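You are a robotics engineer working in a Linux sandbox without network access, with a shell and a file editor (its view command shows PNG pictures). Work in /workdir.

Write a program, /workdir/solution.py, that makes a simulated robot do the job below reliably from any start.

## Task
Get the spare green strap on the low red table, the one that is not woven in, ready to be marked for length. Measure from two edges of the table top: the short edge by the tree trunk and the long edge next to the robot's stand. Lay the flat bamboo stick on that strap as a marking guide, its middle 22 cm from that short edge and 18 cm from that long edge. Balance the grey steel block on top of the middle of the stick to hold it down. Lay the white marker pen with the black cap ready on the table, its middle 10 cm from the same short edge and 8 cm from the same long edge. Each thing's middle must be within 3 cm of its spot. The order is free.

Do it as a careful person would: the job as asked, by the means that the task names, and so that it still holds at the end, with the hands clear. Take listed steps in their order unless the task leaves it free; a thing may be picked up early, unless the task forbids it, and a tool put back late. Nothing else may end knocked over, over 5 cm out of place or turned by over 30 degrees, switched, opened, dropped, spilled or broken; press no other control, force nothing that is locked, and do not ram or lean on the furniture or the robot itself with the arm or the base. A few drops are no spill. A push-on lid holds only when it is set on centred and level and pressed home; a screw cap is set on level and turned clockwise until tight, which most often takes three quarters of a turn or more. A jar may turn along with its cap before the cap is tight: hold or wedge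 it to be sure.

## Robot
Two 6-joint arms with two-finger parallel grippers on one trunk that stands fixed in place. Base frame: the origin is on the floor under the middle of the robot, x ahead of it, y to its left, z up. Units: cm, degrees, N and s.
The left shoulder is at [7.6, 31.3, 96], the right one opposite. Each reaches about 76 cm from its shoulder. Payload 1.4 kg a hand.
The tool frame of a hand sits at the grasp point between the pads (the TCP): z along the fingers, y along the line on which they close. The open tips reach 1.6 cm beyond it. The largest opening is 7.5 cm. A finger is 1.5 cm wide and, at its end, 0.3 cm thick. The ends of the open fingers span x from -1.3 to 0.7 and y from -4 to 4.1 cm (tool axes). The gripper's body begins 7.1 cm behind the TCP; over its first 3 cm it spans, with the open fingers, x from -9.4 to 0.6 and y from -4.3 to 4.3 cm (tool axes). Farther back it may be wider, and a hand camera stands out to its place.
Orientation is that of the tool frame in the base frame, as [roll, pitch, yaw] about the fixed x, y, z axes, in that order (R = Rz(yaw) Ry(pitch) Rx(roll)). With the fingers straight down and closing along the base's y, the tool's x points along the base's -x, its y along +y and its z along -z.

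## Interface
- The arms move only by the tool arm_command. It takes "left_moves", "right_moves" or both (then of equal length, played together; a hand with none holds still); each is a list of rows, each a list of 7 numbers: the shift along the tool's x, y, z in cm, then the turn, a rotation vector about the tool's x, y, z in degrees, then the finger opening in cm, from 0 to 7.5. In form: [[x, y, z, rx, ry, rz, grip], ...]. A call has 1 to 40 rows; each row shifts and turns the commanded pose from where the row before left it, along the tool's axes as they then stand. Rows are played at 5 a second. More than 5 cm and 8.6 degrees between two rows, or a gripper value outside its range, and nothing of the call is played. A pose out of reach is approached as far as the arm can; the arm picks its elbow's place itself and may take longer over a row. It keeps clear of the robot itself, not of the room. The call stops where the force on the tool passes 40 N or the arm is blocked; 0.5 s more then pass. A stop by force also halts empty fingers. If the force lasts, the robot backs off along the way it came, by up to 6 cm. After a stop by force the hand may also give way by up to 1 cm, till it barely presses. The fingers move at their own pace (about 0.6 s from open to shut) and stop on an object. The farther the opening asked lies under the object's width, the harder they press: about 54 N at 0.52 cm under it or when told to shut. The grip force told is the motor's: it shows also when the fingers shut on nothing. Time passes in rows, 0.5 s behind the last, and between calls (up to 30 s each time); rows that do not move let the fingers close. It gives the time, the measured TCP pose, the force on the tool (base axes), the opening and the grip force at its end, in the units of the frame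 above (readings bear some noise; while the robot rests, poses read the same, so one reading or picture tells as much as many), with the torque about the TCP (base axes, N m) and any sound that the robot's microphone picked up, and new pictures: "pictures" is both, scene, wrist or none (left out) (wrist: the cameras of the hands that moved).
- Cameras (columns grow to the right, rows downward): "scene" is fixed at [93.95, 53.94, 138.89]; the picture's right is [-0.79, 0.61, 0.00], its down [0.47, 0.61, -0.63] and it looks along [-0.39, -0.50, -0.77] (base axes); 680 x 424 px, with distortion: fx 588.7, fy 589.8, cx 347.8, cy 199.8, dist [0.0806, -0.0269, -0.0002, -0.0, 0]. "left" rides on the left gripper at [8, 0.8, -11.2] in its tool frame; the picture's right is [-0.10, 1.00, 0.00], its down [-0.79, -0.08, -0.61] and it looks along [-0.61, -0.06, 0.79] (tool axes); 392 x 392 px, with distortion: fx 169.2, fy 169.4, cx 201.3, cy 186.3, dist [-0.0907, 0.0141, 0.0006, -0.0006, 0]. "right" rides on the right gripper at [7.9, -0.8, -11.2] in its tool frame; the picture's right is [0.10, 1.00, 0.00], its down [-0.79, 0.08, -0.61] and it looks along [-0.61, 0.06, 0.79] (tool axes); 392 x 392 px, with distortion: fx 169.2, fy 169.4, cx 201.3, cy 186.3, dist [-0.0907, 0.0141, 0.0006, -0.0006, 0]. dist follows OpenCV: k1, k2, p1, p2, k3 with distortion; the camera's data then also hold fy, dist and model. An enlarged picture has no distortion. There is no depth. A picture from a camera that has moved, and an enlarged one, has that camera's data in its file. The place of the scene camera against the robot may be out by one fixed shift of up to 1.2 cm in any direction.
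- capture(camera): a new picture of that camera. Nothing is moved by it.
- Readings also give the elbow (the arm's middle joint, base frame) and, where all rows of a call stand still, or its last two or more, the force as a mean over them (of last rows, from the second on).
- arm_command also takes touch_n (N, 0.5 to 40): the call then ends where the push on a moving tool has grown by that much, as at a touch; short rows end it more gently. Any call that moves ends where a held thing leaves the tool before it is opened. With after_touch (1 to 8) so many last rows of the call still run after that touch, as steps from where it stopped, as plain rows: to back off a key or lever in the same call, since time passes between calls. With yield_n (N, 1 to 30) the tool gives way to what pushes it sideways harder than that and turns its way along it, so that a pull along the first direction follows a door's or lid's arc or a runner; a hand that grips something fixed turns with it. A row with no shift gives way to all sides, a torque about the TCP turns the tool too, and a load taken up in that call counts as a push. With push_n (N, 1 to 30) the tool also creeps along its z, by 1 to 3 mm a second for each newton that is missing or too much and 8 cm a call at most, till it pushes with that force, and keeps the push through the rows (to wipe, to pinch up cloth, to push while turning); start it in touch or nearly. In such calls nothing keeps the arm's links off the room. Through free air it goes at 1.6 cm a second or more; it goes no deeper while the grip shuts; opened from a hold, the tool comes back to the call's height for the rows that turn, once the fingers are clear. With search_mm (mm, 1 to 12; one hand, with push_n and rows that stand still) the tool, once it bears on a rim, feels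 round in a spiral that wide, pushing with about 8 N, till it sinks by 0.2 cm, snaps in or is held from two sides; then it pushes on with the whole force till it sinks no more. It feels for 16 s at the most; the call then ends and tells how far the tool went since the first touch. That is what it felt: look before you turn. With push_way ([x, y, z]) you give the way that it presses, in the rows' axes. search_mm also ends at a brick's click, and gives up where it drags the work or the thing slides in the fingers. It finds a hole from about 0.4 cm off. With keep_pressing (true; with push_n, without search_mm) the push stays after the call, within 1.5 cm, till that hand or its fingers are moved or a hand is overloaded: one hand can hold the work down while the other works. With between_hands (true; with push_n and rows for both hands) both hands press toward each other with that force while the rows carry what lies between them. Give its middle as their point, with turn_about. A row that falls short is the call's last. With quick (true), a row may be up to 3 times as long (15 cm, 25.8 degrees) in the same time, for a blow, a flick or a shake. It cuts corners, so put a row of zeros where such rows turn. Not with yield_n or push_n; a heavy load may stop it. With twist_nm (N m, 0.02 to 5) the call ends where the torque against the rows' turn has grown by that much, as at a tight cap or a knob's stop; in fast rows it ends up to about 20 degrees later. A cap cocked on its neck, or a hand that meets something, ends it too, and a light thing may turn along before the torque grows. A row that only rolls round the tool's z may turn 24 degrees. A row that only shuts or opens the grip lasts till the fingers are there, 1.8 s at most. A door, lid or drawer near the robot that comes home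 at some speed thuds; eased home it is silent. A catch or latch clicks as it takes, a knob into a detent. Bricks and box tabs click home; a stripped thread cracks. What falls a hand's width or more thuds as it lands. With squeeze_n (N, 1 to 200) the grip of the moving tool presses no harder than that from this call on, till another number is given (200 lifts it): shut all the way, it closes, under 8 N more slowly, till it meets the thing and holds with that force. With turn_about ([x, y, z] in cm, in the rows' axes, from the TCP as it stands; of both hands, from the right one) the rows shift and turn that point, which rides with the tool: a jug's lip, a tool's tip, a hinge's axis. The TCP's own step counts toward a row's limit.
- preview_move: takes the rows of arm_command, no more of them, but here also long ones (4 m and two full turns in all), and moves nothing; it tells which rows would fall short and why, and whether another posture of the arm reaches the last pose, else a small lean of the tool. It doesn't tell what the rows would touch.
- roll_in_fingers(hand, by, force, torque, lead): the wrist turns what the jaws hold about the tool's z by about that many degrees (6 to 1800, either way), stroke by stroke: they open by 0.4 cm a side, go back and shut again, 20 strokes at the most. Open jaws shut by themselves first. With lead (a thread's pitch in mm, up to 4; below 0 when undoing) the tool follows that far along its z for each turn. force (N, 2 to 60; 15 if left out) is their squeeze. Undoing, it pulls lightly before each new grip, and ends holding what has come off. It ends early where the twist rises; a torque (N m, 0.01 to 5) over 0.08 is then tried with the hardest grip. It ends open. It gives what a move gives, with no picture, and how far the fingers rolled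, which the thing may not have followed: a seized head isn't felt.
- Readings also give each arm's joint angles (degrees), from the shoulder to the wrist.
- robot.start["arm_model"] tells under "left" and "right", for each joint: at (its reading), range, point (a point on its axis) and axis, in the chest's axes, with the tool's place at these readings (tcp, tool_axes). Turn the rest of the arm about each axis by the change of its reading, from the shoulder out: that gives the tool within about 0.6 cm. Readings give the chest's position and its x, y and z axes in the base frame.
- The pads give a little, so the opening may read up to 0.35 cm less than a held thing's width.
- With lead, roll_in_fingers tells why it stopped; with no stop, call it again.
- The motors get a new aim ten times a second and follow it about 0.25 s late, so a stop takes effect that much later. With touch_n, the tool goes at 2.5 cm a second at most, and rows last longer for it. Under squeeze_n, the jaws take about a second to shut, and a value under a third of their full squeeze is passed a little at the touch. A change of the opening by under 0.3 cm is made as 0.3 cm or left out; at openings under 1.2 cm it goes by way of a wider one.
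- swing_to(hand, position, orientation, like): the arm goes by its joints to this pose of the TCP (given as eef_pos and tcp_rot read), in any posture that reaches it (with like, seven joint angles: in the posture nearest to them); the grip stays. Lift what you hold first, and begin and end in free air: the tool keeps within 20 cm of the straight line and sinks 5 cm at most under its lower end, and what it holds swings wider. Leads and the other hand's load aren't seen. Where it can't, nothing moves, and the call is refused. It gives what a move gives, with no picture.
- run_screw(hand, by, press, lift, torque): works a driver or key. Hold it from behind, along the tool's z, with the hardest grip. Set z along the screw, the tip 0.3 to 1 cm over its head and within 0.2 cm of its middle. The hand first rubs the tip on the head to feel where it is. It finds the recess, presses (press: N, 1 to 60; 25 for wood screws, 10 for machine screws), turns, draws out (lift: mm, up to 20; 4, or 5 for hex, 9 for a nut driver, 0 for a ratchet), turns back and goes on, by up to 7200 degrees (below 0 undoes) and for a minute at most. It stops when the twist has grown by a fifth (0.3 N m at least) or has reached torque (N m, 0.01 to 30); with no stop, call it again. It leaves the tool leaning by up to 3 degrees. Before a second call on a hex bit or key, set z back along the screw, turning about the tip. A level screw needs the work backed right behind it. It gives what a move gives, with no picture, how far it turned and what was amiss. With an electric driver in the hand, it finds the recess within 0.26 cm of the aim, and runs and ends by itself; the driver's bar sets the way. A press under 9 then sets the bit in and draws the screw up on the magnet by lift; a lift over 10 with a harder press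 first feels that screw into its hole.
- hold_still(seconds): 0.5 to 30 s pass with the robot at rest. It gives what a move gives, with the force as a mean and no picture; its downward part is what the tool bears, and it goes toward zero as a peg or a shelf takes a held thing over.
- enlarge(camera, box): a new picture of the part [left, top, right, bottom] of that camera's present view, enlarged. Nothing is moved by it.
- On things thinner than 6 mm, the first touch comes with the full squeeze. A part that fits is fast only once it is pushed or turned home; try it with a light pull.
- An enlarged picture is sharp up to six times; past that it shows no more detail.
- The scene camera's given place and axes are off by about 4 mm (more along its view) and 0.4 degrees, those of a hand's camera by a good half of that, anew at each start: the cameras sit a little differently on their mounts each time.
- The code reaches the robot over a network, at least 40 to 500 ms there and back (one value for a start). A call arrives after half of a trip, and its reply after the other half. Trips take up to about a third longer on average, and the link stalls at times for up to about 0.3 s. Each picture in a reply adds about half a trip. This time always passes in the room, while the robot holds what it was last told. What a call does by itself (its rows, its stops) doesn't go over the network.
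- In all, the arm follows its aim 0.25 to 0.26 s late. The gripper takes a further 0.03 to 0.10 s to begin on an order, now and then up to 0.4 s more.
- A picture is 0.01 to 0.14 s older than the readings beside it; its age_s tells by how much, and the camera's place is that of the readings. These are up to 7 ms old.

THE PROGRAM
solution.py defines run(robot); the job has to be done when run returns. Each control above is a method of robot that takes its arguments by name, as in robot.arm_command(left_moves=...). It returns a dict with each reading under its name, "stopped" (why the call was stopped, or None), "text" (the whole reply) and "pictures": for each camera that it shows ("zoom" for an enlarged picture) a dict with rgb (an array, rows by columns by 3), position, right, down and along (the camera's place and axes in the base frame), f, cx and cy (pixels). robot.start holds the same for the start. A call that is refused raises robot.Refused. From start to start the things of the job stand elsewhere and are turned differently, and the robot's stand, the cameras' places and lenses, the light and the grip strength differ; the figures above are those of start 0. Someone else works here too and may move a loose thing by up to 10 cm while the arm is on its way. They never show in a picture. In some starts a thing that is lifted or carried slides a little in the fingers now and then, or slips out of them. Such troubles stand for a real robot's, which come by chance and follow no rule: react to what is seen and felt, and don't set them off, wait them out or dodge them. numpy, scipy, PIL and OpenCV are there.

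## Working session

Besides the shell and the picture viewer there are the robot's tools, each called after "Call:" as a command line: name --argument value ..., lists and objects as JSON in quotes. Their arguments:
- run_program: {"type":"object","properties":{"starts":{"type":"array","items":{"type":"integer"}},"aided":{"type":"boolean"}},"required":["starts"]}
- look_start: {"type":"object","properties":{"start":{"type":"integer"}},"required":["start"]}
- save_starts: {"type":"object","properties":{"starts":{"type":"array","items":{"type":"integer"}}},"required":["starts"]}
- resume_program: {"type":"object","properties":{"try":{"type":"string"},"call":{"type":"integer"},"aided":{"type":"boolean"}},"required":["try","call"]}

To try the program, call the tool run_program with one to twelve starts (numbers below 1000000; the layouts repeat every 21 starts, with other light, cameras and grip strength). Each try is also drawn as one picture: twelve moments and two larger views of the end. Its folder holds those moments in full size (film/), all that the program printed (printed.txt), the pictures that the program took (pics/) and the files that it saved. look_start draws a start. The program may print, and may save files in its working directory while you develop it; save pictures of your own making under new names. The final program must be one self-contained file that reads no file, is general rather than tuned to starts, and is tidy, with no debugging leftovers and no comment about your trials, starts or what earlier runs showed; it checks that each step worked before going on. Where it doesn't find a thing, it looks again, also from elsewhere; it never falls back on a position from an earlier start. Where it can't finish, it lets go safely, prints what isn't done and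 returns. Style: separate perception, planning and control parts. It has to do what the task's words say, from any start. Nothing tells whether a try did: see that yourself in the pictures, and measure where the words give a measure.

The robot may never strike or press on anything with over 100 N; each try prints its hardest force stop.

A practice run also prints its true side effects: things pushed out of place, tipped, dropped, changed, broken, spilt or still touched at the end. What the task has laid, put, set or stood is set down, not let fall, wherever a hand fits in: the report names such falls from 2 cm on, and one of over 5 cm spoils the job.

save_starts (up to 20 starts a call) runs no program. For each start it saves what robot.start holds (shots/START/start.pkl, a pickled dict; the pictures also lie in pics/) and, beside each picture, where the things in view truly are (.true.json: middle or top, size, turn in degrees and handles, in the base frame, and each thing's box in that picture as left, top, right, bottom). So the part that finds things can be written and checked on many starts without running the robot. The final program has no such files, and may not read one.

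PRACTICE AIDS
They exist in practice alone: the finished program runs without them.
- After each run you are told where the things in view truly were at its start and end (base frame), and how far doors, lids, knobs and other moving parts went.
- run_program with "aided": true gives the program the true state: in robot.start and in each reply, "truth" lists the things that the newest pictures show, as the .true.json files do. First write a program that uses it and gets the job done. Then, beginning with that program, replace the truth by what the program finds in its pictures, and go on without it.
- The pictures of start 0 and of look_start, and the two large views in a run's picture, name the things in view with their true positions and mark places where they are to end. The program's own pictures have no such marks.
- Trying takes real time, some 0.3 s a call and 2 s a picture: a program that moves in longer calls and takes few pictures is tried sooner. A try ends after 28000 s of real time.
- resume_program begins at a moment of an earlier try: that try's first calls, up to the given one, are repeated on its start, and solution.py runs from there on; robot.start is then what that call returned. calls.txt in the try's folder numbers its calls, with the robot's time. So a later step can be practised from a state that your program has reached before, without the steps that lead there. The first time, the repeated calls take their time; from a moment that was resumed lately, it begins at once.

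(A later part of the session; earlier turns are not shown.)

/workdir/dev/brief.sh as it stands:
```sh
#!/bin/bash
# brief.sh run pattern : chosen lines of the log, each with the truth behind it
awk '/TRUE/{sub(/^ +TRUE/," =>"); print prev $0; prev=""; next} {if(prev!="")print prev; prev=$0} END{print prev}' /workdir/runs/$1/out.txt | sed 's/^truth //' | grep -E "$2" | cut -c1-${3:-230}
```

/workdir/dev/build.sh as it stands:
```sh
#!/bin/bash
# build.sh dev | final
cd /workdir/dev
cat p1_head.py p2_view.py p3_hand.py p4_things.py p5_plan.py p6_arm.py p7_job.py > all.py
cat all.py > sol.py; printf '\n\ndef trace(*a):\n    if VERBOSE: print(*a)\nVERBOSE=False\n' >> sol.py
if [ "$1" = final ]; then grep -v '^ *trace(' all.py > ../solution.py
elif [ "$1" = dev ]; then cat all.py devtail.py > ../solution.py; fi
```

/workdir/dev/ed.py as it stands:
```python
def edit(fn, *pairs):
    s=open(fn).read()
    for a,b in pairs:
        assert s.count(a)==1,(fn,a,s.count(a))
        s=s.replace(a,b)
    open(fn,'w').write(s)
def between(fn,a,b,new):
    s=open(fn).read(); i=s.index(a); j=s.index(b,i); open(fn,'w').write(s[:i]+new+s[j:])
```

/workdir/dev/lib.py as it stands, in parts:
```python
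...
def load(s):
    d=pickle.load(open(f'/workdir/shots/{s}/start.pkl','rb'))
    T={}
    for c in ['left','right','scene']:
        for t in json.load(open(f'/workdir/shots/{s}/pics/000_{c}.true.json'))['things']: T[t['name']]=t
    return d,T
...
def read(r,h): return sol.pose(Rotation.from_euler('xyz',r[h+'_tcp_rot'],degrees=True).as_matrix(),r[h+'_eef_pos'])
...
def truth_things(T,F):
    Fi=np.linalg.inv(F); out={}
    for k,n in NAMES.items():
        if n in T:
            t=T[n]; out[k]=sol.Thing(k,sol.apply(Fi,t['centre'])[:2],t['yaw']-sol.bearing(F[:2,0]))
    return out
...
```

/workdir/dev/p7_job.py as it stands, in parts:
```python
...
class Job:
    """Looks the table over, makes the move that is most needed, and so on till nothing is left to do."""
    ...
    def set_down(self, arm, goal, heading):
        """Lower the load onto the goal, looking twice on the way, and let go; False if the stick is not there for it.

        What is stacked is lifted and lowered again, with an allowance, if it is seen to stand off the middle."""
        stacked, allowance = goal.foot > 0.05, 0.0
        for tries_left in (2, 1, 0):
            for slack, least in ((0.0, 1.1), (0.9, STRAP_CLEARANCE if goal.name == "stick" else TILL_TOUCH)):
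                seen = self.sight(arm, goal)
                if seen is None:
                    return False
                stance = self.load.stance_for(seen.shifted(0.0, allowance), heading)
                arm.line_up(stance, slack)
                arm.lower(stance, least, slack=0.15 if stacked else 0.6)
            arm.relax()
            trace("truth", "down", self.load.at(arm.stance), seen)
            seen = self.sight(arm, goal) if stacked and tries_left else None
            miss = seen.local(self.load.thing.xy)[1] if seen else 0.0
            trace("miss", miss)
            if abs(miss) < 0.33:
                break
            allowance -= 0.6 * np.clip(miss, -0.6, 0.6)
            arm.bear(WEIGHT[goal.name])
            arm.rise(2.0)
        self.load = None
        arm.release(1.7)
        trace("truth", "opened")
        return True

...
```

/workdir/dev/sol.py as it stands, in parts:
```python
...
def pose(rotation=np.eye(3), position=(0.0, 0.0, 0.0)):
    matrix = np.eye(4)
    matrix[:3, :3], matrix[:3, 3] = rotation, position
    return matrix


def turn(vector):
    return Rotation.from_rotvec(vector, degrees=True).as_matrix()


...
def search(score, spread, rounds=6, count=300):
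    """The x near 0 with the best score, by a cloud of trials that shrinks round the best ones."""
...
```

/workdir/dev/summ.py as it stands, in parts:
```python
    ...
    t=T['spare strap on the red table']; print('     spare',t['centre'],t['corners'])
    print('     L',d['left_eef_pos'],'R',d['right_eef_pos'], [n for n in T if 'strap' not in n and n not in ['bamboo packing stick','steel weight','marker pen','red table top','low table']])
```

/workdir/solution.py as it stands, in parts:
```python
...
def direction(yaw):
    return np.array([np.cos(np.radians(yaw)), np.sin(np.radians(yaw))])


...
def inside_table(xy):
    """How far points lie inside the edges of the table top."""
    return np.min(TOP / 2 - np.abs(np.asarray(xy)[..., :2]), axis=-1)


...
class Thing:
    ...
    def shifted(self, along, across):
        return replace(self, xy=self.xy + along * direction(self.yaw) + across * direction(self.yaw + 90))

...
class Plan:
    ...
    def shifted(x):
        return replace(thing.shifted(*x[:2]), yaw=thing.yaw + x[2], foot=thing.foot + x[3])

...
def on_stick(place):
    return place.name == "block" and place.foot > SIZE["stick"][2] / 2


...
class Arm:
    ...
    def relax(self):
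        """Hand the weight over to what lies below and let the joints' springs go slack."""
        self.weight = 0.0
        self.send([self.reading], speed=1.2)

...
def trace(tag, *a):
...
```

Call:
run_program --starts '[16,17,71,20]' --aided true

```text
start 16: the program ran to its end; ended at 286 s after 217 calls; force stops 0; side effects: none; picture: runs/014_start16/film.png
truly, at the start (base frame, cm): bamboo packing stick middle [55.8, 13.6, 52.3], turned 180.0 degrees; red table top top [50.0, -15.0, 52.0], turned 88.0 degrees; steel weight middle [36.8, -2.3, 53.3], turned 90.0 degrees; marker pen middle [32.2, -40.3, 52.9], turned 90.0 degrees; spare strap on the red table middle [44.5, -5.3, 52.1], its own corners [[31.2, -10.7, 52.1], [55.9, -2.4, 52.1], [68.4, 4.6, 52.3], [19.5, -11.7, 52.4]], 100% lying open; second long strap on the red table middle [53.7, -25.8, 52.1], its own corners [[29.4, -30.6, 52.1], [78.4, -24.1, 52.3], [73.7, -22.9, 52.1], [45.7, -25.5, 52.1]], 100% lying open; low table middle [50.0, -15.0, 26.0], turned 88.0 degrees; fourth long strap on the red table middle [56.1, -21.6, 52.1], its own corners [[32.5, -23.4, 52.1], [79.8, -21.4, 51.9], [79.8, -19.9, 51.9], [32.4, -21.9, 52.1]], 100% lying open; far cross strap on the red table middle [56.8, -28.8, 52.2], its own corners [[58.4, -41.5, 52.0], [57.4, -18.7, 52.2], [54.2, -2.0, 52.2], [55.7, -55.6, 52.7]], 100% lying open; first long strap on the red table middle [57.6, -27.0, 52.1], its own corners [[34.7, -30.3, 52.0], [80.7, -25.3, 51.5], [80.6, -23.8, 51.5], [34.5, -28.8, 52.0]], 100% lying open; third long strap on the red table middle [59.2, -23.4, 52.6], its own corners [[37.4, -25.6, 52.7], [81.2, -23.8, 52.8], [71.5, -22.0, 52.8], [44.3, -23.3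, 52.7]], 100% lying open; middle cross strap on the red table middle [59.8, -25.7, 52.1], its own corners [[60.9, -45.3, 52.1], [59.8, -6.1, 52.3], [58.4, -6.1, 52.3], [59.4, -45.3, 52.1]], 100% lying open; near cross strap on the red table middle [63.0, -22.9, 52.3], its own corners [[65.5, -41.7, 52.1], [62.1, -3.3, 52.2], [59.2, 3.2, 54.1], [64.1, -49.5, 52.9]], 100% lying open
truly, at the end (base frame, cm): bamboo packing stick middle [46.4, -5.2, 52.4], turned -163.0 degrees; red table top top [50.0, -15.0, 52.0], turned 88.0 degrees; steel weight middle [46.0, -5.3, 54.0], turned 17.0 degrees; marker pen middle [36.9, 7.0, 52.9], turned -122.0 degrees; spare strap on the red table middle [44.8, -5.3, 52.1], its own corners [[31.4, -10.5, 52.0], [56.2, -2.7, 52.0], [68.9, 4.1, 52.3], [19.6, -11.3, 52.4]], 100% lying open; second long strap on the red table middle [53.7, -25.8, 52.1], its own corners [[29.4, -30.6, 52.1], [78.4, -24.1, 52.3], [73.7, -22.9, 52.1], [45.7, -25.5, 52.1]], 100% lying open; far cross strap on the red table middle [56.8, -28.8, 52.2], its own corners [[58.4, -41.5, 52.0], [57.4, -18.7, 52.2], [54.3, -2.0, 52.1], [55.7, -55.6, 52.7]], 100% lying open; fourth long strap on the red table middle [56.1, -21.6, 52.1], its own corners [[32.5, -23.4, 52.1], [79.8, -21.4, 51.9], [79.8, -19.9, 51.9], [32.5, -21.9, 52.1]], 100% lying open; first long strap on the red table middle [57.6, -27.0, 52.1], its own corners [[34.7, -30.3, 52.0], [80.7, -25.3, 51.5], [80.6, -23.8, 51.5], [34.5, -28.8, 52.0]], 100% lying open; low table middle [50.0, -15.0, 26.0], turned 88.0 degrees; third long strap on the red table middle [59.2, -23.4, 52.6], its own corners [[37.4, -25.6, 52.7], [81.2, -23.8, 52.8], [71.5, -22.0, 52.8], [44.3, -23.3, 52.6]], 100% lying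 open; middle cross strap on the red table middle [59.8, -25.7, 52.1], its own corners [[60.9, -45.3, 52.1], [59.8, -6.1, 52.3], [58.4, -6.1, 52.3], [59.4, -45.3, 52.1]], 100% lying open; near cross strap on the red table middle [63.0, -22.9, 52.3], its own corners [[65.5, -41.7, 52.1], [62.1, -3.3, 52.2], [59.2, 3.2, 54.1], [64.1, -49.5, 52.9]], 100% lying open
Done: the stick lies on the spare strap, the block is balanced on it and the pen lies ready.

start 17: the program ran to its end; ended at 256 s after 183 calls; force stops 0; side effects: none; picture: runs/014_start17/film.png
truly, at the start (base frame, cm): bamboo packing stick middle [65.0, 15.9, 52.3], turned -180.0 degrees; red table top top [50.0, -10.0, 52.0], turned 88.0 degrees; steel weight middle [35.5, 1.7, 53.3], turned 90.0 degrees; marker pen middle [32.9, -27.1, 53.0], turned 90.0 degrees; spare strap on the red table middle [44.5, -0.3, 52.1], its own corners [[31.2, -5.7, 52.1], [55.9, 2.6, 52.1], [68.4, 9.6, 52.3], [19.5, -6.7, 52.5]], 100% lying open; second long strap on the red table middle [53.7, -20.8, 52.1], its own corners [[29.4, -25.6, 52.0], [78.4, -19.1, 52.3], [73.7, -17.9, 52.1], [45.7, -20.5, 52.1]], 100% lying open; low table middle [50.0, -10.0, 26.0], turned 88.0 degrees; fourth long strap on the red table middle [56.1, -16.5, 52.1], its own corners [[32.5, -18.4, 52.1], [79.8, -16.3, 51.9], [79.8, -14.8, 51.9], [32.5, -16.9, 52.1]], 100% lying open; third long strap on the red table middle [59.2, -18.3, 52.6], its own corners [[37.4, -20.6, 52.7], [81.2, -18.8, 52.8], [71.5, -17.0, 52.8], [44.3, -18.3, 52.7]], 100% lying open; first long strap on the red table middle [57.6, -21.9, 52.1], its own corners [[34.7, -25.3, 52.0], [80.7, -20.3, 51.5], [80.6, -18.8, 51.5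], [34.6, -23.8, 52.0]], 100% lying open; far cross strap on the red table middle [56.8, -23.8, 52.2], its own corners [[58.4, -36.5, 52.0], [57.4, -13.7, 52.2], [54.2, 3.0, 52.2], [55.7, -50.6, 52.7]], 100% lying open; middle cross strap on the red table middle [59.8, -20.7, 52.1], its own corners [[60.9, -40.3, 52.1], [59.8, -1.0, 52.3], [58.4, -1.1, 52.3], [59.4, -40.3, 52.1]], 100% lying open; near cross strap on the red table middle [63.0, -17.9, 52.3], its own corners [[65.5, -36.6, 52.1], [62.1, 1.7, 52.2], [59.2, 8.2, 54.1], [64.1, -44.5, 52.9]], 100% lying open
truly, at the end (base frame, cm): bamboo packing stick middle [46.9, -0.4, 52.4], turned -163.0 degrees; red table top top [50.0, -10.0, 52.0], turned 88.0 degrees; steel weight middle [46.8, -0.2, 54.0], turned 17.0 degrees; marker pen middle [36.8, 12.3, 52.9], turned -122.0 degrees; spare strap on the red table middle [44.3, -0.3, 52.3], its own corners [[31.1, -5.7, 52.6], [55.8, 2.5, 52.0], [68.3, 9.6, 52.3], [19.3, -6.7, 53.5]], 100% lying open; second long strap on the red table middle [53.8, -21.5, 52.1], its own corners [[29.4, -25.5, 52.1], [78.5, -20.5, 52.1], [73.9, -19.1, 52.1], [45.8, -20.9, 52.1]], 100% lying open; far cross strap on the red table middle [56.8, -24.5, 52.2], its own corners [[58.1, -37.2, 52.0], [57.7, -14.4, 52.2], [54.8, 2.3, 52.1], [55.0, -51.3, 52.7]], 100% lying open; fourth long strap on the red table middle [56.3, -17.3, 52.1], its own corners [[32.7, -18.5, 52.1], [80.0, -17.7, 51.9], [80.0, -16.2, 51.9], [32.7, -17.0, 52.1]], 100% lying open; first long strap on the red table middle [57.7, -22.7, 52.1], its own corners [[34.7, -25.3, 52.0], [80.8, -21.8, 51.3], [80.7, -20.3, 51.3], [34.6, -23.8, 52.0]], 100% lying open; third long strap on the red table middle [59.4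, -19.2, 52.6], its own corners [[37.5, -20.7, 52.6], [81.3, -20.3, 52.8], [71.7, -18.2, 52.8], [44.5, -18.6, 52.6]], 100% lying open; low table middle [50.0, -10.0, 26.0], turned 88.0 degrees; middle cross strap on the red table middle [59.9, -21.5, 52.1], its own corners [[60.5, -41.2, 52.1], [60.5, -1.9, 52.3], [59.0, -1.9, 52.3], [59.0, -41.1, 52.1]], 100% lying open; near cross strap on the red table middle [63.2, -18.9, 52.3], its own corners [[65.0, -37.7, 52.1], [63.0, 0.7, 52.2], [60.4, 7.3, 54.1], [63.4, -45.5, 52.9]], 100% lying open
Done: the stick lies on the spare strap, the block is balanced on it and the pen lies ready.

start 71: the program ran to its end; ended at 197 s after 140 calls; force stops 0; side effects: none; picture: runs/014_start71/film.png
truly, at the start (base frame, cm): bamboo packing stick middle [65.0, 16.1, 52.3], turned -180.0 degrees; red table top top [55.0, -5.0, 52.0], turned 88.0 degrees; steel weight middle [38.4, 15.7, 53.2], turned 90.0 degrees; marker pen middle [55.1, -26.3, 52.9], turned 90.0 degrees; spare strap on the red table middle [49.5, 4.7, 52.1], its own corners [[36.2, -0.7, 52.0], [60.9, 7.6, 52.0], [73.4, 14.6, 52.3], [24.5, -1.7, 52.4]], 100% lying open; second long strap on the red table middle [58.7, -15.8, 52.1], its own corners [[34.4, -20.6, 52.1], [83.4, -14.1, 52.3], [78.7, -12.9, 52.1], [50.7, -15.5, 52.1]], 100% lying open; low table middle [55.0, -5.0, 26.0], turned 88.0 degrees; fourth long strap on the red table middle [61.1, -11.6, 52.1], its own corners [[37.5, -13.4, 52.1], [84.8, -11.4, 51.9], [84.8, -9.9, 51.9], [37.4, -11.9, 52.1]], 100% lying open; far cross strap on the red table middle [61.8, -18.8, 52.2], its own corners [[63.4, -31.5, 52.0], [62.4, -8.7, 52.2], [59.2, 8.0, 52.2],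 [60.7, -45.6, 52.7]], 100% lying open; first long strap on the red table middle [62.6, -17.0, 52.1], its own corners [[39.7, -20.3, 52.0], [85.7, -15.3, 51.5], [85.6, -13.8, 51.5], [39.5, -18.8, 52.0]], 100% lying open; third long strap on the red table middle [64.2, -13.4, 52.6], its own corners [[42.4, -15.6, 52.7], [86.2, -13.8, 52.8], [76.5, -12.0, 52.8], [49.3, -13.3, 52.7]], 100% lying open; middle cross strap on the red table middle [64.8, -15.7, 52.1], its own corners [[65.9, -35.3, 52.1], [64.8, 3.9, 52.3], [63.4, 3.9, 52.3], [64.4, -35.3, 52.1]], 100% lying open; near cross strap on the red table middle [68.0, -12.9, 52.3], its own corners [[70.5, -31.7, 52.1], [67.1, 6.7, 52.2], [64.2, 13.2, 54.1], [69.1, -39.5, 52.9]], 100% lying open
truly, at the end (base frame, cm): bamboo packing stick middle [50.8, 4.0, 52.4], turned -163.0 degrees; red table top top [55.0, -5.0, 52.0], turned 88.0 degrees; steel weight middle [50.9, 4.1, 54.0], turned -164.0 degrees; marker pen middle [42.0, 17.0, 52.8], turned 59.0 degrees; spare strap on the red table middle [49.6, 4.6, 52.1], its own corners [[36.4, -0.9, 52.0], [61.0, 7.5, 52.0], [73.5, 14.6, 52.3], [24.6, -1.9, 52.4]], 100% lying open; second long strap on the red table middle [58.7, -16.4, 52.1], its own corners [[34.4, -20.7, 52.1], [83.4, -15.1, 52.2], [78.7, -13.8, 52.1], [50.7, -15.9, 52.1]], 100% lying open; far cross strap on the red table middle [61.8, -19.4, 52.2], its own corners [[63.2, -32.1, 52.0], [62.5, -9.3, 52.2], [59.6, 7.4, 52.2], [60.2, -46.2, 52.7]], 100% lying open; fourth long strap on the red table middle [61.2, -12.1, 52.1], its own corners [[37.6, -13.6, 52.1], [84.9, -12.4, 51.9], [84.9, -10.9, 51.9], [37.5, -12.1, 52.1]], 100% lying open; first long strap on the red table middle [62.6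, -17.6, 52.1], its own corners [[39.6, -20.4, 52.0], [85.7, -16.4, 51.4], [85.6, -14.9, 51.4], [39.5, -18.9, 52.0]], 100% lying open; third long strap on the red table middle [64.3, -14.0, 52.6], its own corners [[42.4, -15.8, 52.6], [86.2, -14.9, 52.8], [76.6, -12.9, 52.8], [49.3, -13.7, 52.6]], 100% lying open; low table middle [55.0, -5.0, 26.0], turned 88.0 degrees; middle cross strap on the red table middle [64.8, -16.3, 52.2], its own corners [[65.6, -36.0, 52.1], [65.2, 3.3, 52.3], [63.7, 3.3, 52.3], [64.1, -36.0, 52.1]], 100% lying open; near cross strap on the red table middle [68.0, -13.6, 52.3], its own corners [[70.2, -32.4, 52.1], [67.5, 6.0, 52.2], [64.7, 12.5, 54.2], [68.7, -40.2, 52.9]], 100% lying open
Done: the stick lies on the spare strap, the block is balanced on it and the pen lies ready.

start 20: the program ran to its end; ended at 334 s after 218 calls; force stops 0; side effects: none; picture: runs/014_start20/film.png
truly, at the start (base frame, cm): bamboo packing stick middle [63.1, 11.8, 52.3], turned -180.0 degrees; red table top top [60.0, -15.0, 52.0], turned 88.0 degrees; steel weight middle [49.7, -11.8, 53.3], turned 90.0 degrees; marker pen middle [54.1, -38.9, 52.9], turned 90.0 degrees; spare strap on the red table middle [54.5, -5.3, 52.1], its own corners [[41.2, -10.7, 52.0], [65.9, -2.4, 52.1], [78.4, 4.6, 52.3], [29.5, -11.7, 52.4]], 100% lying open; low table middle [60.0, -15.0, 26.0], turned 88.0 degrees; second long strap on the red table middle [63.7, -25.8, 52.1], its own corners [[39.4, -30.6, 52.1], [88.4, -24.1, 52.3], [83.7, -22.9, 52.1], [55.7, -25.5, 52.1]], 100% lying open; fourth long strap on the red table middle [66.1, -21.6, 52.1], its own corners [[42.5, -23.4, 52.1], [89.8, -21.4, 51.9], [89.8, -19.9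, 51.9], [42.4, -21.9, 52.1]], 100% lying open; far cross strap on the red table middle [66.8, -28.8, 52.2], its own corners [[68.4, -41.5, 52.0], [67.4, -18.7, 52.2], [64.2, -2.0, 52.2], [65.7, -55.6, 52.7]], 100% lying open; first long strap on the red table middle [67.6, -27.0, 52.1], its own corners [[44.7, -30.3, 52.0], [90.7, -25.3, 51.5], [90.6, -23.8, 51.5], [44.5, -28.8, 52.0]], 100% lying open; third long strap on the red table middle [69.2, -23.4, 52.6], its own corners [[47.4, -25.6, 52.7], [91.2, -23.8, 52.8], [81.5, -22.0, 52.8], [54.3, -23.3, 52.7]], 100% lying open; middle cross strap on the red table middle [69.8, -25.7, 52.1], its own corners [[70.9, -45.3, 52.1], [69.8, -6.1, 52.3], [68.4, -6.1, 52.3], [69.4, -45.3, 52.1]], 100% lying open; near cross strap on the red table middle [73.0, -22.9, 52.3], its own corners [[75.5, -41.7, 52.1], [72.1, -3.3, 52.2], [69.2, 3.2, 54.1], [74.1, -49.5, 52.9]], 100% lying open
truly, at the end (base frame, cm): bamboo packing stick middle [56.5, -5.5, 52.4], turned -161.0 degrees; red table top top [60.0, -15.0, 52.0], turned 88.0 degrees; steel weight middle [56.8, -5.3, 54.0], turned 20.0 degrees; marker pen middle [46.7, 6.4, 52.9], turned -121.0 degrees; spare strap on the red table middle [54.7, -5.3, 52.1], its own corners [[41.3, -10.6, 52.0], [66.1, -2.5, 52.0], [78.7, 4.4, 52.3], [29.6, -11.5, 52.4]], 100% lying open; second long strap on the red table middle [63.7, -25.8, 52.1], its own corners [[39.4, -30.6, 52.1], [88.4, -24.1, 52.3], [83.7, -22.9, 52.1], [55.7, -25.5, 52.1]], 100% lying open; far cross strap on the red table middle [66.8, -28.8, 52.2], its own corners [[68.4, -41.5, 52.0], [67.4, -18.7, 52.2], [64.3, -2.0, 52.1], [65.7, -55.6, 52.7]], 100% lying open; fourth long strap on the red table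 middle [66.1, -21.6, 52.1], its own corners [[42.5, -23.4, 52.1], [89.8, -21.4, 51.9], [89.8, -19.9, 51.9], [42.5, -21.9, 52.1]], 100% lying open; first long strap on the red table middle [67.6, -27.0, 52.1], its own corners [[44.7, -30.3, 52.0], [90.7, -25.3, 51.5], [90.6, -23.8, 51.5], [44.5, -28.8, 52.0]], 100% lying open; low table middle [60.0, -15.0, 26.0], turned 88.0 degrees; third long strap on the red table middle [69.2, -23.4, 52.6], its own corners [[47.4, -25.6, 52.7], [91.2, -23.8, 52.8], [81.5, -22.0, 52.8], [54.3, -23.3, 52.7]], 100% lying open; middle cross strap on the red table middle [69.8, -25.7, 52.1], its own corners [[70.9, -45.3, 52.1], [69.8, -6.1, 52.3], [68.4, -6.1, 52.3], [69.4, -45.3, 52.1]], 100% lying open; near cross strap on the red table middle [73.0, -22.9, 52.3], its own corners [[75.5, -41.7, 52.1], [72.1, -3.3, 52.2], [69.2, 3.2, 54.1], [74.1, -49.5, 52.9]], 100% lying open
Done: the stick lies on the spare strap, the block is balanced on it and the pen lies ready.
```

```bash
cd /workdir/dev; python t_rel.py 014; for r in 16 17 71 20; do echo == $r; ./brief.sh 014_start$r '^(miss|interrupted|down)' 210; done
```

```text
014_start16 err strap 0.12 err stick -0.19 | stick-strap true 0.27 est -0.04 
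014_start16 err strap 0.03 err stick -0.14 | stick-strap true 0.33 est 0.17 block-stick 0.04 block-strap 0.38 t0
014_start17 err strap -0.05 err stick -0.29 | stick-strap true -0.23 est -0.47 
014_start17 err strap -0.06 err stick -0.20 | stick-strap true -0.22 est -0.36 block-stick 0.22 block-strap 0.01 t0
014_start20 err strap -0.03 err stick -0.41 | stick-strap true 0.02 est -0.36 
014_start20 err strap -0.06 err stick -0.20 | stick-strap true -0.08 est -0.22 block-stick 0.08 block-strap 0.00 t0
014_start71 err strap 0.05 err stick -0.28 | stick-strap true -0.25 est -0.58 
014_start71 err strap 0.07 err stick -0.13 | stick-strap true -0.35 est -0.55 block-stick 0.15 block-strap -0.20 t1
[-0.05 -0.05  0.05  0.05] -7.979727989493313e-17
[-0.01 -0.22 -0.07 -0.28] [0.08 0.08 0.24 0.23]
== 16
down block(-9.40,-1.93 y-1.2 f-0.47) block(-10.00,-2.00 y0.0 f0.00) => s(4.8,28.8 y182 f-0.05 t0) b(-8.9,-1.6 y-1 f0.05 t1) p(-16.9,-25.9 y92 f-0.00 t0) strap(-30.6,2.4 18.7,18.4)
miss 0.00
down stick(-3.44,9.11 y21.2 f0.51) stick(-3.91,9.27 y20.5 f0.10) => s(-3.6,9.0 y-160 f0.75 t0) b(-8.9,-1.7 y-1 f-0.05 t0) p(-16.9,-25.9 y92 f-0.00 t0) strap(-30.6,2.4 18.7,18.4)
miss -0.35
down stick(-4.54,9.38 y20.7 f0.20) stick(-3.91,9.27 y20.5 f0.10) => s(-4.6,9.2 y-161 f0.25 t0) b(-8.9,-1.7 y-1 f-0.05 t0) p(-16.9,-25.9 y92 f-0.00 t0) strap(-30.6,2.4 18.7,18.4)
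miss 0.36
down stick(-3.32,9.79 y20.7 f-0.07) stick(-3.91,9.27 y20.5 f0.10) => s(-4.0,9.6 y-161 f0.35 t1) b(-8.9,-1.7 y-1 f-0.05 t0) p(-16.9,-25.9 y92 f-0.00 t0) strap(-30.6,2.5 18.7,18.4)
miss 0.00
down block(-4.58,9.15 y19.1 f0.40) block(-4.15,9.27 y19.3 f0.80) => s(-4.0,9.6 y-161 f0.05 t1) b(-4.3,9.6 y19 f0.75 t1) p(-16.9,-25.9 y92 f-0.00 t0) strap(-30.5,2.6 18.9,18.4)
miss 0.04
down pen(-13.74,21.72 y59.9 f0.47) pen(-14.00,21.50 y60.0 f0.00) => s(-3.9,9.7 y-161 f0.05 t0) b(-4.3,9.6 y19 f0.75 t0) p(-13.9,21.5 y-120 f-0.00 t14) strap(-30.5,2.6 18.9,18.4)
miss 0.00
== 17
down block(-16.14,17.69 y90.4 f-0.37) block(-16.00,18.00 y90.0 f0.00) => s(14.1,26.4 y-178 f-0.05 t0) b(-15.8,17.9 y91 f0.05 t0) p(-16.5,-17.7 y92 f0.10 t0) strap(-30.6,2.2 18.4,18.9)
miss 0.00
down stick(-2.59,10.05 y21.1 f0.38) stick(-3.98,9.45 y21.0 f0.10) => s(-3.1,9.6 y-161 f0.85 t2) b(-15.8,17.9 y91 f-0.05 t0) p(-16.5,-17.7 y92 f0.10 t0) strap(-30.6,2.2 18.4,18.9)
miss 0.05
down block(-3.91,9.16 y19.4 f0.46) block(-3.22,9.41 y19.6 f0.80) => s(-3.3,9.5 y-161 f0.05 t0) b(-3.5,9.7 y19 f0.75 t0) p(-16.5,-17.7 y92 f0.10 t0) strap(-30.8,2.3 18.3,18.8)
miss 0.02
down pen(-13.78,21.90 y59.9 f0.22) pen(-14.00,21.50 y60.0 f0.00) => s(-3.4,9.5 y-161 f0.05 t0) b(-3.5,9.7 y19 f0.75 t0) p(-14.0,21.8 y-120 f-0.00 t2) strap(-30.8,2.2 18.3,18.8)
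miss 0.00
== 71
down stick(-4.06,9.41 y20.3 f0.36) stick(-4.02,9.55 y21.0 f0.10) => s(-4.5,9.0 y-161 f0.65 t2) b(-17.3,20.1 y92 f-0.05 t0) p(0.8,-21.3 y92 f-0.00 t0) strap(-30.6,2.2 18.4,18.9)
miss -0.01
down block(-4.86,8.71 y18.9 f0.62) block(-4.64,8.95 y18.6 f0.80) => s(-4.5,8.8 y-161 f0.05 t0) b(-4.4,9.0 y-162 f0.75 t0) p(0.8,-21.3 y92 f-0.00 t0) strap(-30.5,2.0 18.5,18.9)
miss 0.03
down pen(-13.80,21.66 y60.9 f0.21) pen(-14.00,21.50 y60.0 f0.00) => s(-4.5,8.8 y-161 f0.05 t1) b(-4.4,9.0 y-162 f0.75 t1) p(-13.8,21.5 y61 f0.10 t39) strap(-30.5,2.0 18.5,18.9)
miss 0.00
== 20
down block(-9.97,-2.01 y14.4 f-0.22) block(-10.00,-2.00 y15.0 f0.00) => s(2.2,26.9 y-178 f-0.05 t0) b(-9.3,-2.0 y15 f0.15 t1) p(-5.1,-24.1 y92 f-0.00 t0) strap(-30.6,2.3 18.5,18.8)
miss 0.00
down stick(-8.63,13.76 y14.7 f0.22) stick(-8.00,14.00 y15.0 f0.00) => s(-8.9,13.6 y-165 f0.05 t1) b(-9.3,-2.0 y15 f-0.05 t0) p(-5.1,-24.1 y92 f-0.00 t0) strap(-30.6,2.3 18.5,18.8)
miss 0.00
down stick(-3.92,9.47 y20.9 f0.37) stick(-3.98,9.45 y21.0 f0.10) => s(-4.0,9.5 y-159 f0.55 t0) b(-9.3,-2.0 y15 f-0.05 t0) p(-5.1,-24.1 y92 f-0.00 t0) strap(-30.6,2.3 18.5,18.8)
miss -0.14
down block(-3.85,9.40 y21.8 f0.33) block(-3.99,9.30 y21.4 f0.80) => s(-3.8,9.5 y-159 f0.05 t1) b(-3.5,9.7 y22 f0.75 t1) p(-5.1,-24.1 y92 f-0.00 t0) strap(-30.5,2.4 18.7,18.7)
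miss -0.08
down pen(-13.90,21.56 y59.8 f-0.24) pen(-14.00,21.50 y60.0 f0.00) => s(-3.8,9.4 y-159 f0.05 t0) b(-3.5,9.6 y22 f0.75 t0) p(-14.0,20.9 y-119 f0.20 t14) strap(-30.5,2.4 18.7,18.7)
miss 0.00
```

```bash
cd /workdir/dev; awk '/^move left stick/{f=1} f&&/look#/{n++} f&&n>=3{print} /opened/{if(f&&n>=3)exit}' ../runs/014_start16/out.txt | grep -v TRUE | cut -c1-150
```

```text
  look#11 l q0.82 err [ 0.42  0.23 -0.94  4.17 -2.32 -1.09]
truth held stick(-2.89,9.94 y20.9 f2.76) 0.96 stick(-2.85,9.74 y20.8 f2.71)
  send l [-6.48  7.93  4.35 21.14 30.59 -0.08] lag [ 0.43 -0.14  0.75  0.07  0.25 -0.61] w1.92 F[-3.  6.  4.]
  send l [-6.56  8.14  3.92 21.25 30.49  0.09] lag [ 0.19 -0.09  0.47  0.17  0.15 -0.44] w1.92 F[-6.  8.  6.]
  send l [-6.64  8.18  3.46 21.2  30.49  0.17] lag [ 0.18  0.02  0.34  0.13  0.15 -0.35] w1.92 F[-4.  7.  4.]
  send l [-6.66  7.98  3.16 21.2  30.49  0.  ] lag [ 0.31 -0.04  0.37  0.12  0.15 -0.52] w1.92 F[-6. 10.  7.]
  send l [-6.66  7.97  2.9  21.2  30.49  0.  ] lag [ 0.25 -0.1   0.36  0.12  0.15 -0.52] w1.92 F[-3.  5.  4.]
  look#12 l q0.78 err [ 0.59  0.3  -1.03  4.04 -2.32 -1.  ]
truth held stick(-3.75,9.33 y21.2 f1.12) 0.95 stick(-3.75,9.30 y21.1 f1.00)
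  send l [-6.43  8.06  2.51 21.07 30.59  0.09] lag [ 0.28 -0.11  0.39  0.12  0.25 -0.52] w1.92 F[-7. 11.  8.]
  send l [-6.37  8.08  2.17 21.11 30.59  0.01] lag [ 0.3  -0.12  0.38  0.17  0.25 -0.61] w1.92 F[-1.  2.  1.]
  send l [-6.32  7.95  2.02 21.11 30.59  0.01] lag [ 0.31 -0.28  0.41  0.17  0.25 -0.61] w1.92 F[-6.  8.  5.]
  send l [-6.18  7.82  2.2  21.05 30.69 -0.24] lag [ 0.14 -0.14  0.18 -0.06  0.1  -0.25] w1.92 F[-2.  2.  2.]
truth down stick(-3.44,9.11 y21.2 f0.51) stick(-3.91,9.27 y20.5 f0.10)
  look#13 l q0.69 err [ 0.84  0.38 -1.16  3.77 -2.21 -1.01]
truth held stick(-3.10,9.19 y21.1 f0.26) 0.96 stick(-3.19,9.18 y20.9 f0.38)
miss -0.35
  send l [-5.92  7.91  2.08 20.78 30.8  -0.25] lag [ 0.15 -0.12  0.18 -0.06  0.1  -0.25] w1.92 F[-1.  1.  2.]
  send l [-6.26  8.37  3.26 20.61 30.6   0.25] lag [-0.49  0.58 -1.   -0.12 -0.29  0.76] w1.92 F[ 4. -5. -5.]
  look#14 l q0.83 err [ 0.59  0.31 -1.17  3.87 -2.22 -0.96]
truth held stick(-3.73,9.56 y21.1 f1.54) 1.00 stick(-3.68,9.58 y21.0 f1.43)
  send l [-6.07  7.65  5.27 20.5  31.08 -0.8 ] lag [ 0.21  0.01  0.47  0.23  0.2  -0.04] w1.92 F[-6.  7.  5.]
  send l [-6.72  8.21  3.8  20.28 30.68 -0.21] lag [ 0.26 -0.    0.48  0.36  0.29 -0.25] w1.92 F[-3.  5.  3.]
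  send l [-6.81  8.35  3.27 20.29 30.58 -0.04] lag [ 0.14  0.1   0.28  0.37  0.2  -0.08] w1.92 F[-5.  6.  4.]
  send l [-6.86  8.27  3.15 20.23 30.68 -0.12] lag [ 0.24  0.16  0.49  0.31  0.29 -0.16] w1.92 F[-4.  5.  3.]
  send l [-6.98  8.25  2.66 20.09 30.58 -0.04] lag [ 0.19  0.22  0.33  0.17  0.2  -0.08] w1.92 F[-4.  7.  5.]
  look#15 l q0.74 err [ 0.53  0.31 -1.02  4.14 -2.27 -1.02]
truth held stick(-4.39,9.48 y20.8 f1.22) 0.92 stick(-4.27,9.51 y20.7 f1.12)
  send l [-7.19  7.93  2.66 20.15 30.64 -0.26] lag [ 0.21  0.04  0.5  -0.04  0.29 -0.25] w1.92 F[-6.  9.  6.]
  send l [-7.16  8.01  2.28 20.15 30.64 -0.26] lag [ 0.1  -0.    0.45 -0.04  0.29 -0.25] w1.92 F[-1.  2.  2.]
  send l [-7.1   8.    1.98 20.2  30.64 -0.35] lag [ 0.11 -0.08  0.48  0.    0.29 -0.33] w1.92 F[-5.  7.  4.]
  send l [-7.2   8.16  1.8  20.31 30.64 -0.18] lag [-0.1   0.17 -0.18  0.11  0.    0.17] w1.92 F[ 2. -4. -2.]
truth down stick(-4.54,9.38 y20.7 f0.20) stick(-3.91,9.27 y20.5 f0.10)
  look#16 l q0.55 err [ 0.42  0.3  -1.02  4.42 -2.56 -0.99]
truth held stick(-4.87,9.29 y20.9 f0.26) 0.97 stick(-4.65,9.38 y21.0 f0.20)
miss 0.36
  send l [-7.3   8.16  1.78 20.58 30.35 -0.15] lag [-0.1   0.18 -0.19  0.11  0.    0.17] w1.92 F[ 1. -1. -2.]
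  send l [-7.58  8.48  3.1  20.56 30.06  0.44] lag [-0.38  0.49 -0.87  0.08 -0.29  0.76] w1.92 F[ 4. -5. -5.]
  look#17 l q0.71 err [ 0.52  0.21 -1.1   4.07 -2.29 -0.93]
truth held stick(-5.04,9.52 y20.4 f1.51) 0.97 stick(-5.05,9.50 y20.5 f1.49)
  send l [-5.97  7.44  4.82 19.89 31.01 -0.93] lag [ 0.   -0.19  0.34 -0.29  0.4  -0.17] w1.92 F[-5.  8.  5.]
  send l [-6.37  8.29  3.56 20.34 30.32  0.25] lag [-0.02 -0.03  0.29 -0.21  0.39  0.08] w1.92 F[-6.  6.  4.]
  send l [-6.3   8.05  3.52 20.28 30.42 -0.  ] lag [ 0.23 -0.1   0.4  -0.27  0.49 -0.17] w1.92 F[-4.  6.  4.]
  send l [-6.34  8.23  3.14 20.44 30.32  0.25] lag [ 0.09 -0.01  0.35 -0.11  0.39  0.08] w1.92 F[-4.  5.  5.]
  send l [-6.37  8.19  2.84 20.39 30.32  0.17] lag [ 0.17  0.06  0.38 -0.16  0.39 -0.  ] w1.92 F[-4.  5.  5.]
  send l [-6.43  8.06  2.59 20.39 30.32  0.17] lag [ 0.2  -0.    0.36 -0.16  0.39 -0.  ] w1.92 F[-5.  7.  5.]
  look#18 l q0.75 err [ 0.76  0.3  -1.13  3.88 -2.12 -1.03]
truth held stick(-3.19,9.43 y20.6 f0.74) 1.00 stick(-3.76,9.28 y20.4 f1.05)
  send l [-6.21  8.26  2.37 20.26 30.48  0.15] lag [ 0.07  0.02  0.49 -0.11  0.39  0.08] w1.92 F[-3.  4.  4.]
  send l [-6.12  8.22  2.06 20.25 30.48 -0.02] lag [ 0.18 -0.    0.42 -0.12  0.39 -0.09] w1.92 F[-4.  5.  3.]
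  send l [-6.33  8.5   1.76 20.26 30.39  0.32] lag [-0.21  0.27 -0.3   0.01 -0.1   0.34] w1.92 F[ 2. -3. -3.]
truth down stick(-3.32,9.79 y20.7 f-0.07) stick(-3.91,9.27 y20.5 f0.10)
miss 0.00
  send l [-6.47  8.55  1.61 20.22 30.39  0.41] lag [-0.35  0.33 -0.45 -0.03 -0.09  0.42] w5.41 F[ 3. -3. -2.]
truth opened
```

```bash
cd /workdir/dev; cat p4_things.py
```

```text
# How each thing looks from above: (colour class, from, to along its length).
LOOKS = {"stick": [("yellow", -9.0, 9.0)], "block": [("grey", -6.0, 6.0)],
         "pen": [("white", -5.7, 1.8), ("black", 2.3, 6.6)]}
LEAST_MATCH = {"stick": 0.42, "block": 0.64, "pen": 0.45}
LEAST_FIT = 0.45
# How far a fit may stray from its start: along, across, in yaw, in height and in pitch.
ROUGHLY_KNOWN, WELL_KNOWN = (1.5, 1.5, 6.0, 0.01, 0.01), (1.5, 1.5, 1.2, 0.01, 0.01)


def match_thing(views, name, foot=0.0):
    """The place on the table that shows most of the thing, and how much it looks like it (1 at best)."""
    length, width, height = SIZE[name]
    parts = LOOKS[name]
    layers, seen = Plan.merge(views, [part[0] for part in parts], foot + (height if name == "block" else 0.7 * height))
    layers = [layer[::2, ::2] * seen[::2, ::2] for layer in layers]
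    seen, xy = seen[::2, ::2].astype(np.float32), Plan.xy[::2, ::2]
    steps = np.arange(-28, 29) * 2 * Plan.CELL
    window = np.stack(np.meshgrid(steps, steps, indexing="ij"), axis=-1)

    def spread(layer, region):
        return cv2.filter2D(layer, -1, (region / region.sum()).astype(np.float32), borderType=cv2.BORDER_CONSTANT)

    def mean(layer, region, least):
        return spread(layer, region) / np.maximum(spread(seen, region), least)

    matches = []
    for yaw in np.arange(0, 360 if name == "pen" else 180, 5.0):
        shape = Thing(name, np.zeros(2), yaw)
        along, outside = shape.local(window)[..., 0], shape.distance(window)
        body, ring = ramp(outside, 0.0, -0.4), ramp(np.abs(outside - 1.0), 0.7, 0.3)
        scores = [mean(layer, body * (along >= start) * (along <= end), 0.3 if name == "stick" else 0.6)
                  - 0.8 * mean(layer, ring * (along > start - 1.6) * (along < end + 1.6), 0.3)
                  for layer, (_, start, end) in zip(layers, parts)]
        score = np.where(inside_table(xy) > 1.0, (np.min(scores, axis=0) + np.mean(scores, axis=0)) / 2, -1)
        merit = score * (1 + 0.4 * spread(seen, body))
        cell = np.unravel_index(np.argmax(merit), merit.shape)
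        matches.append((merit[cell], Thing(name, xy[cell], yaw, foot), float(score[cell])))
    return max(matches, key=lambda match: match[0])[1:]


def thing_edges(thing, eye):
    """The edges of a thing that stand out when seen from a point, in the thing's own frame."""
    length, width, height = SIZE[thing.name]
    eye = apply(np.linalg.inv(thing.frame), eye)
    xs = np.linspace(-1, 1, 36) * (length / 2 - 0.4)
    half = np.interp(np.abs(xs), (7.0, 9.0), (0.98, 0.62)) if thing.name == "stick" else np.full(len(xs), width / 2)
    points, outward = [], []
    for side in (-1, 1):
        ys, z = side * half, 0.0 if thing.name == "stick" and side * eye[1] > width / 2 else height
        if thing.name == "pen":
            toward = np.arctan2(eye[1], eye[2] - height / 2)
            ys, z = ys * np.cos(toward), (1 - side * np.sin(toward)) * height / 2
        points += [[x, y, z] for x, y in zip(xs, ys)]
        outward += [[0, side]] * len(xs)
        z = 0.0 if side * eye[0] > length / 2 and thing.name != "block" else height
        points += [[side * length / 2, y, z] for y in np.linspace(-1, 1, 10) * (1.5 if thing.name == "block" else 0.3)]
        outward += [[side, 0]] * 10
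    return Edges.level(points, np.array(outward, float))


def fit_thing(view, thing, spread=ROUGHLY_KNOWN):
    """The thing's place made exact from its edges, and the share of them that fit."""
    colour = view.colour
    field = {"stick": colour["yellow"], "block": 0.6 * colour["grey"] + 0.4 * colour["white"],
             "pen": np.maximum(colour["grey"], colour["black"])}[thing.name]
    edges = thing_edges(thing, view.eye)

    def shifted(x):
        return replace(thing.shifted(*x[:2]), yaw=thing.yaw + x[2], foot=thing.foot + x[3])

    def model(x):
        return edges.moved(shifted(x).frame @ pose(turn([0, x[4], 0]))), view.pose

    x, quality = fit_edges(view, field, model, np.zeros(5), np.array(spread), (1.2, 1.0, 0.8, 0.6, 0.4, 0.3), slack=0.08)
    return shifted(x), quality


def find_thing(views, name, foot=0.0):
    """The thing, wherever it lies on the table, measured in the view that shows it best; None if not seen."""
    rough, score = match_thing(views, name, foot)
    trace("match", rough, score)
    if score < LEAST_MATCH[name]:
        return None
    return measure_thing(views, rough)[0]


def measure_thing(views, rough, spread=ROUGHLY_KNOWN):
    """The fit of a roughly known thing in the view that shows it best, with its quality."""
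    def merit(view, quality):
        shown = view.shows(view.project(at_height(rough.rim(), rough.top))).mean()
        return quality * (shown + 0.3) / np.sum((view.eye[:2] - rough.xy) ** 2 + view.eye[2] ** 2 / 2)

    fits = [fit_thing(view, rough, spread) for view in views]
    return fits[np.argmax([merit(view, quality) for view, (_, quality) in zip(views, fits)])]


def find_again(view, thing):
    """The thing in a close view, or None if it is not about where it was."""
    fits = [fit_thing(view, thing)]
    rough, score = match_thing([view], thing.name, thing.foot)
    if score > LEAST_MATCH[thing.name]:
        fits.append(fit_thing(view, rough))
    found, quality = max(fits, key=lambda fit: fit[1])
    trace("again", score, *fits)
    stayed = np.linalg.norm(found.xy - thing.xy) < 2.5 and abs(wrap(found.yaw - thing.yaw, 180)) < 12
    return found if quality > LEAST_FIT and stayed else None


def find_held(view, expected):
    """A thing between the fingers, where it may have slid down or along; as expected if it is not made out."""
    height = SIZE[expected.name][2]
    starts = [replace(expected.shifted(along, 0.0), foot=expected.foot - share * height)
              for along, share in ((0.0, 0.0), (0.0, 0.3), (0.0, 0.6), (-1.5, 0.0), (1.5, 0.0))]
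    fits = [fit_thing(view, start, (1.0, 0.3, 0.6, 0.25 * height, 4.0)) for start in starts]
    held, quality = max(fits, key=lambda fit: fit[1] - 0.04 * np.linalg.norm((fit[0].frame - expected.frame)[:3, 3]))
    trace("truth", "held", held, quality, expected)
    return held if quality > LEAST_FIT else expected


def find_strap(views):
    """The green strap that passes the stick's spot, straightened over a stick's length; None if not seen."""
    (green,), seen = Plan.merge(views, ["green"], SIZE["strap"][2])
    seen = seen.astype(np.float32)
    alongs, offsets = np.arange(-16.0, 16.0, 0.5)[:, None, None], np.arange(-7.0, 7.01, 0.1)
    ridge = np.interp(np.abs(np.arange(-15, 16) * 0.1), (0.5, 1.0), (1.0, -1.0))

    def trial(yaw, bow):
        xy = STICK_SPOT + alongs * direction(yaw) + (offsets[:, None] + bow * alongs ** 2) * direction(yaw + 90)
        shown = Plan.at(seen, xy)
        profile = np.sum(Plan.at(green, xy) * shown, axis=0) / np.maximum(shown.sum(axis=0), 20)
        score = np.convolve(profile, ridge, "valid") / ridge[ridge > 0].sum()
        return score.max(), yaw, offsets[15 + np.argmax(score)] + 25 * bow

    _, rough, _ = max(trial(yaw, 0.0) for yaw in np.arange(-90.0, 90.0, 2.0))
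    score, yaw, offset = max(trial(rough + more, bow) for more in np.arange(-5, 5.1, 0.5) for bow in np.arange(-5, 6) * 0.001)
    trace("strap", score, yaw, offset)
    return Thing("strap", STICK_SPOT + offset * direction(yaw + 90), yaw) if score > 0.25 else None


def strap_edges(red, usable):
    """The straps' edges on the table top, as landmarks for the hand cameras."""
    red = cv2.GaussianBlur(red, (0, 0), 1.0)
    rise = np.stack(np.gradient(red, Plan.CELL), axis=-1)
    steep = np.linalg.norm(rise, axis=-1)
    cells = np.argwhere(usable & (np.abs(red - 0.5) < 0.15) & (steep > 0.7))
    cells = tuple(cells[np.unique(cells // 4, axis=0, return_index=True)[1]].T)
    outward = -rise[cells] / steep[cells][:, None]
    return Edges.level(at_height(Plan.xy[cells] + outward * ((red[cells] - 0.5) / steep[cells])[:, None], 0.1), outward)


@dataclass
class Layout:
    """All that lies on the table: the loose things, the spare strap, a raster of all straps and their edges."""
    stick: Thing
    block: Thing
    pen: Thing
    strap: Thing
    straps: np.ndarray
    landmarks: Edges

    def others(self, name=None):
        return [thing for thing in (self.stick, self.block, self.pen) if thing.name != name]


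def lies_on(thing, below):
    along, across = np.abs(below.local(thing.xy))
    return along < SIZE[below.name][0] / 2 and across < SIZE[below.name][1] / 2 + 0.5


def read_layout(views, earlier):
    """The layout that the views show, or else the name of what they do not show."""
    block = find_thing(views, "block")
    if block is None:
        return "block"
    bare = [view.without([block.corners(0.2), replace(block, foot=0.8).corners(0.2)]) for view in views]
    stick = None
    if earlier and lies_on(block, earlier.stick):
        stick, quality = measure_thing(bare, earlier.stick, WELL_KNOWN)
        trace("under", stick, quality)
        stick = stick if quality > LEAST_FIT else None
    stick = stick or find_thing(bare, "stick")
    pen = find_thing(bare, "pen")
    if stick is None or pen is None:
        return "pen" if stick else "stick"
    bare = [view.without([stick.corners(0.2), pen.corners(0.2)]) for view in bare]
    strap = find_strap(bare)
    if strap is None:
        return "spare strap"
    stick = replace(stick, foot=strap.top if lies_on(stick, strap) else 0.0)
    if lies_on(block, stick):
        block = measure_thing(views, replace(block, foot=stick.top))[0]
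    (red,), seen = Plan.merge(bare, ["red"], strap.top)
    usable = ndimage.binary_erosion(seen, iterations=4) & (inside_table(Plan.xy) > 1.5)
    return Layout(stick, block, pen, strap, (1 - red) * usable, strap_edges(red, usable))
```

```bash
cd /workdir/dev; cat > t_moved.py <<'E'
import re,glob,sys
from lib import *
for run in sorted(glob.glob('../runs/%s*'%sys.argv[1])):
    s=int(run.split('start')[1]); d,T=load(s%21); tt=T['red table top']
    F=sol.pose(sol.turn([0,0,tt['yaw']-90]),tt['top']); cur={k:t.xy for k,t in truth_things(T,F).items()}
    try: lines=open(run+'/out.txt').read().splitlines()
    except: continue
    ev=[]
    for l in lines:
        if l.startswith('[') and 'layout' in l:
            for k in ('stick','block','pen'):
                m=re.search(k+r'\(([-\d.]+),([-\d.]+)',l); xy=np.array([float(m[1]),float(m[2])])
                if k in cur and np.linalg.norm(xy-cur[k])>2.0: ev.append(f"{l.split()[0]} {k} {cur[k]}->{xy}")
                cur[k]=xy
        if l.startswith('move'):
            m=re.search(r'-> (\w+)\(([-\d.]+),([-\d.]+)',l)
            if m: cur[m[1]]=np.array([float(m[2]),float(m[3])])
        if l.startswith('interrupted'): ev.append(l[:70])
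    print(run[8:],ev)
E
python t_moved.py 0 | cut -c1-260
```

```text
005_start1 []
007_start2 []
008_start0 []
008_start2 []
009_start1 []
009_start13 ['[5s] stick [-14.02  28.93]->[-21.6   28.46]', '[72s] stick [-21.6   28.46]->[-19.31  28.82]', '[100s] stick [-4.02  9.55]->[-21.6  28.5]', '[127s] stick [-4.02  9.55]->[-21.6   28.53]', '[161s] stick [-3.98  9.45]->[-19.38  28.82]', '[190s] stick
009_start14 ['[159s] block [-4.85  8.86]->[-10.06  12.1 ]']
009_start4 ['[43s] stick [-4.02  9.55]->[-8.08 27.02]', '[165s] block [-4.17  8.98]->[-3.46  6.91]']
010_start13 ['[67s] block [-4.  0.]->[-6.61 -1.02]', '[272s] pen [-14.   21.5]->[-13.05  19.63]']
010_start14 ['interrupted the load has slipped out of the fingers', '[290s] pen [-14.   21.5]->[ -2.01 -26.21]']
010_start25 ['interrupted the fingers did not get down beside the stick', '[138s] stick [-3.98  9.45]->[-11.69  18.2 ]']
011_start5 []
011_start6 []
011_start7 ['[167s] block [-4.36  9.35]->[-4.56 11.62]', '[230s] stick [-5.7  8.7]->[-4.64 10.84]', 'interrupted the stick is not where it was']
011_start8 []
012_start10 []
012_start7 []
012_start9 []
013_start53 []
013_start54 ['interrupted stopped in row 1 (right hand): the force on the tool passe', '[81s] stick [-4.02  9.55]->[-7.77 14.52]']
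013_start57 []
013_start58 []
014_start16 []
014_start17 []
014_start20 []
014_start71 []
```

```bash
cd /workdir/dev; python - <<'E'
from ed import *
edit('p7_job.py',("""            arm.relax()
            trace("truth", "down\"""","""            if goal.name != "stick":
                arm.relax()
            trace("truth", "down\""""))
E
cat > fake.py <<'E'
_choose = Job.choose_move
_faked = set()
def _fake_choose(self):
    rng = np.random.default_rng(int(abs(self.robot.start['left_eef_pos'][0] * 100)) + len(_faked))
    move = _choose(self); name = move.thing.name
    if on_stick(move.goal) and name in _faked and 'support' not in _faked:
        _faked.add('support')
        self.layout.stick = self.layout.stick.shifted(*(rng.uniform(2, 7) * direction(rng.uniform(0, 360))))
        trace('fake', self.layout.stick)
        return _choose(self)
    if name in _faked: return move
    _faked.add(name)
    while True:
        t = move.thing.shifted(*(rng.uniform(2, 10) * direction(rng.uniform(0, 360))))
        t = replace(t, yaw=t.yaw + rng.uniform(-20, 20) * rng.integers(2))
        if inside_table(t.xy) > 2: break
    setattr(self.layout, name, t); trace('fake', t)
    return _choose(self)
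Job.choose_move = _fake_choose
E
./build.sh dev; cat fake.py >> ../solution.py
```

```text
(no output)
```

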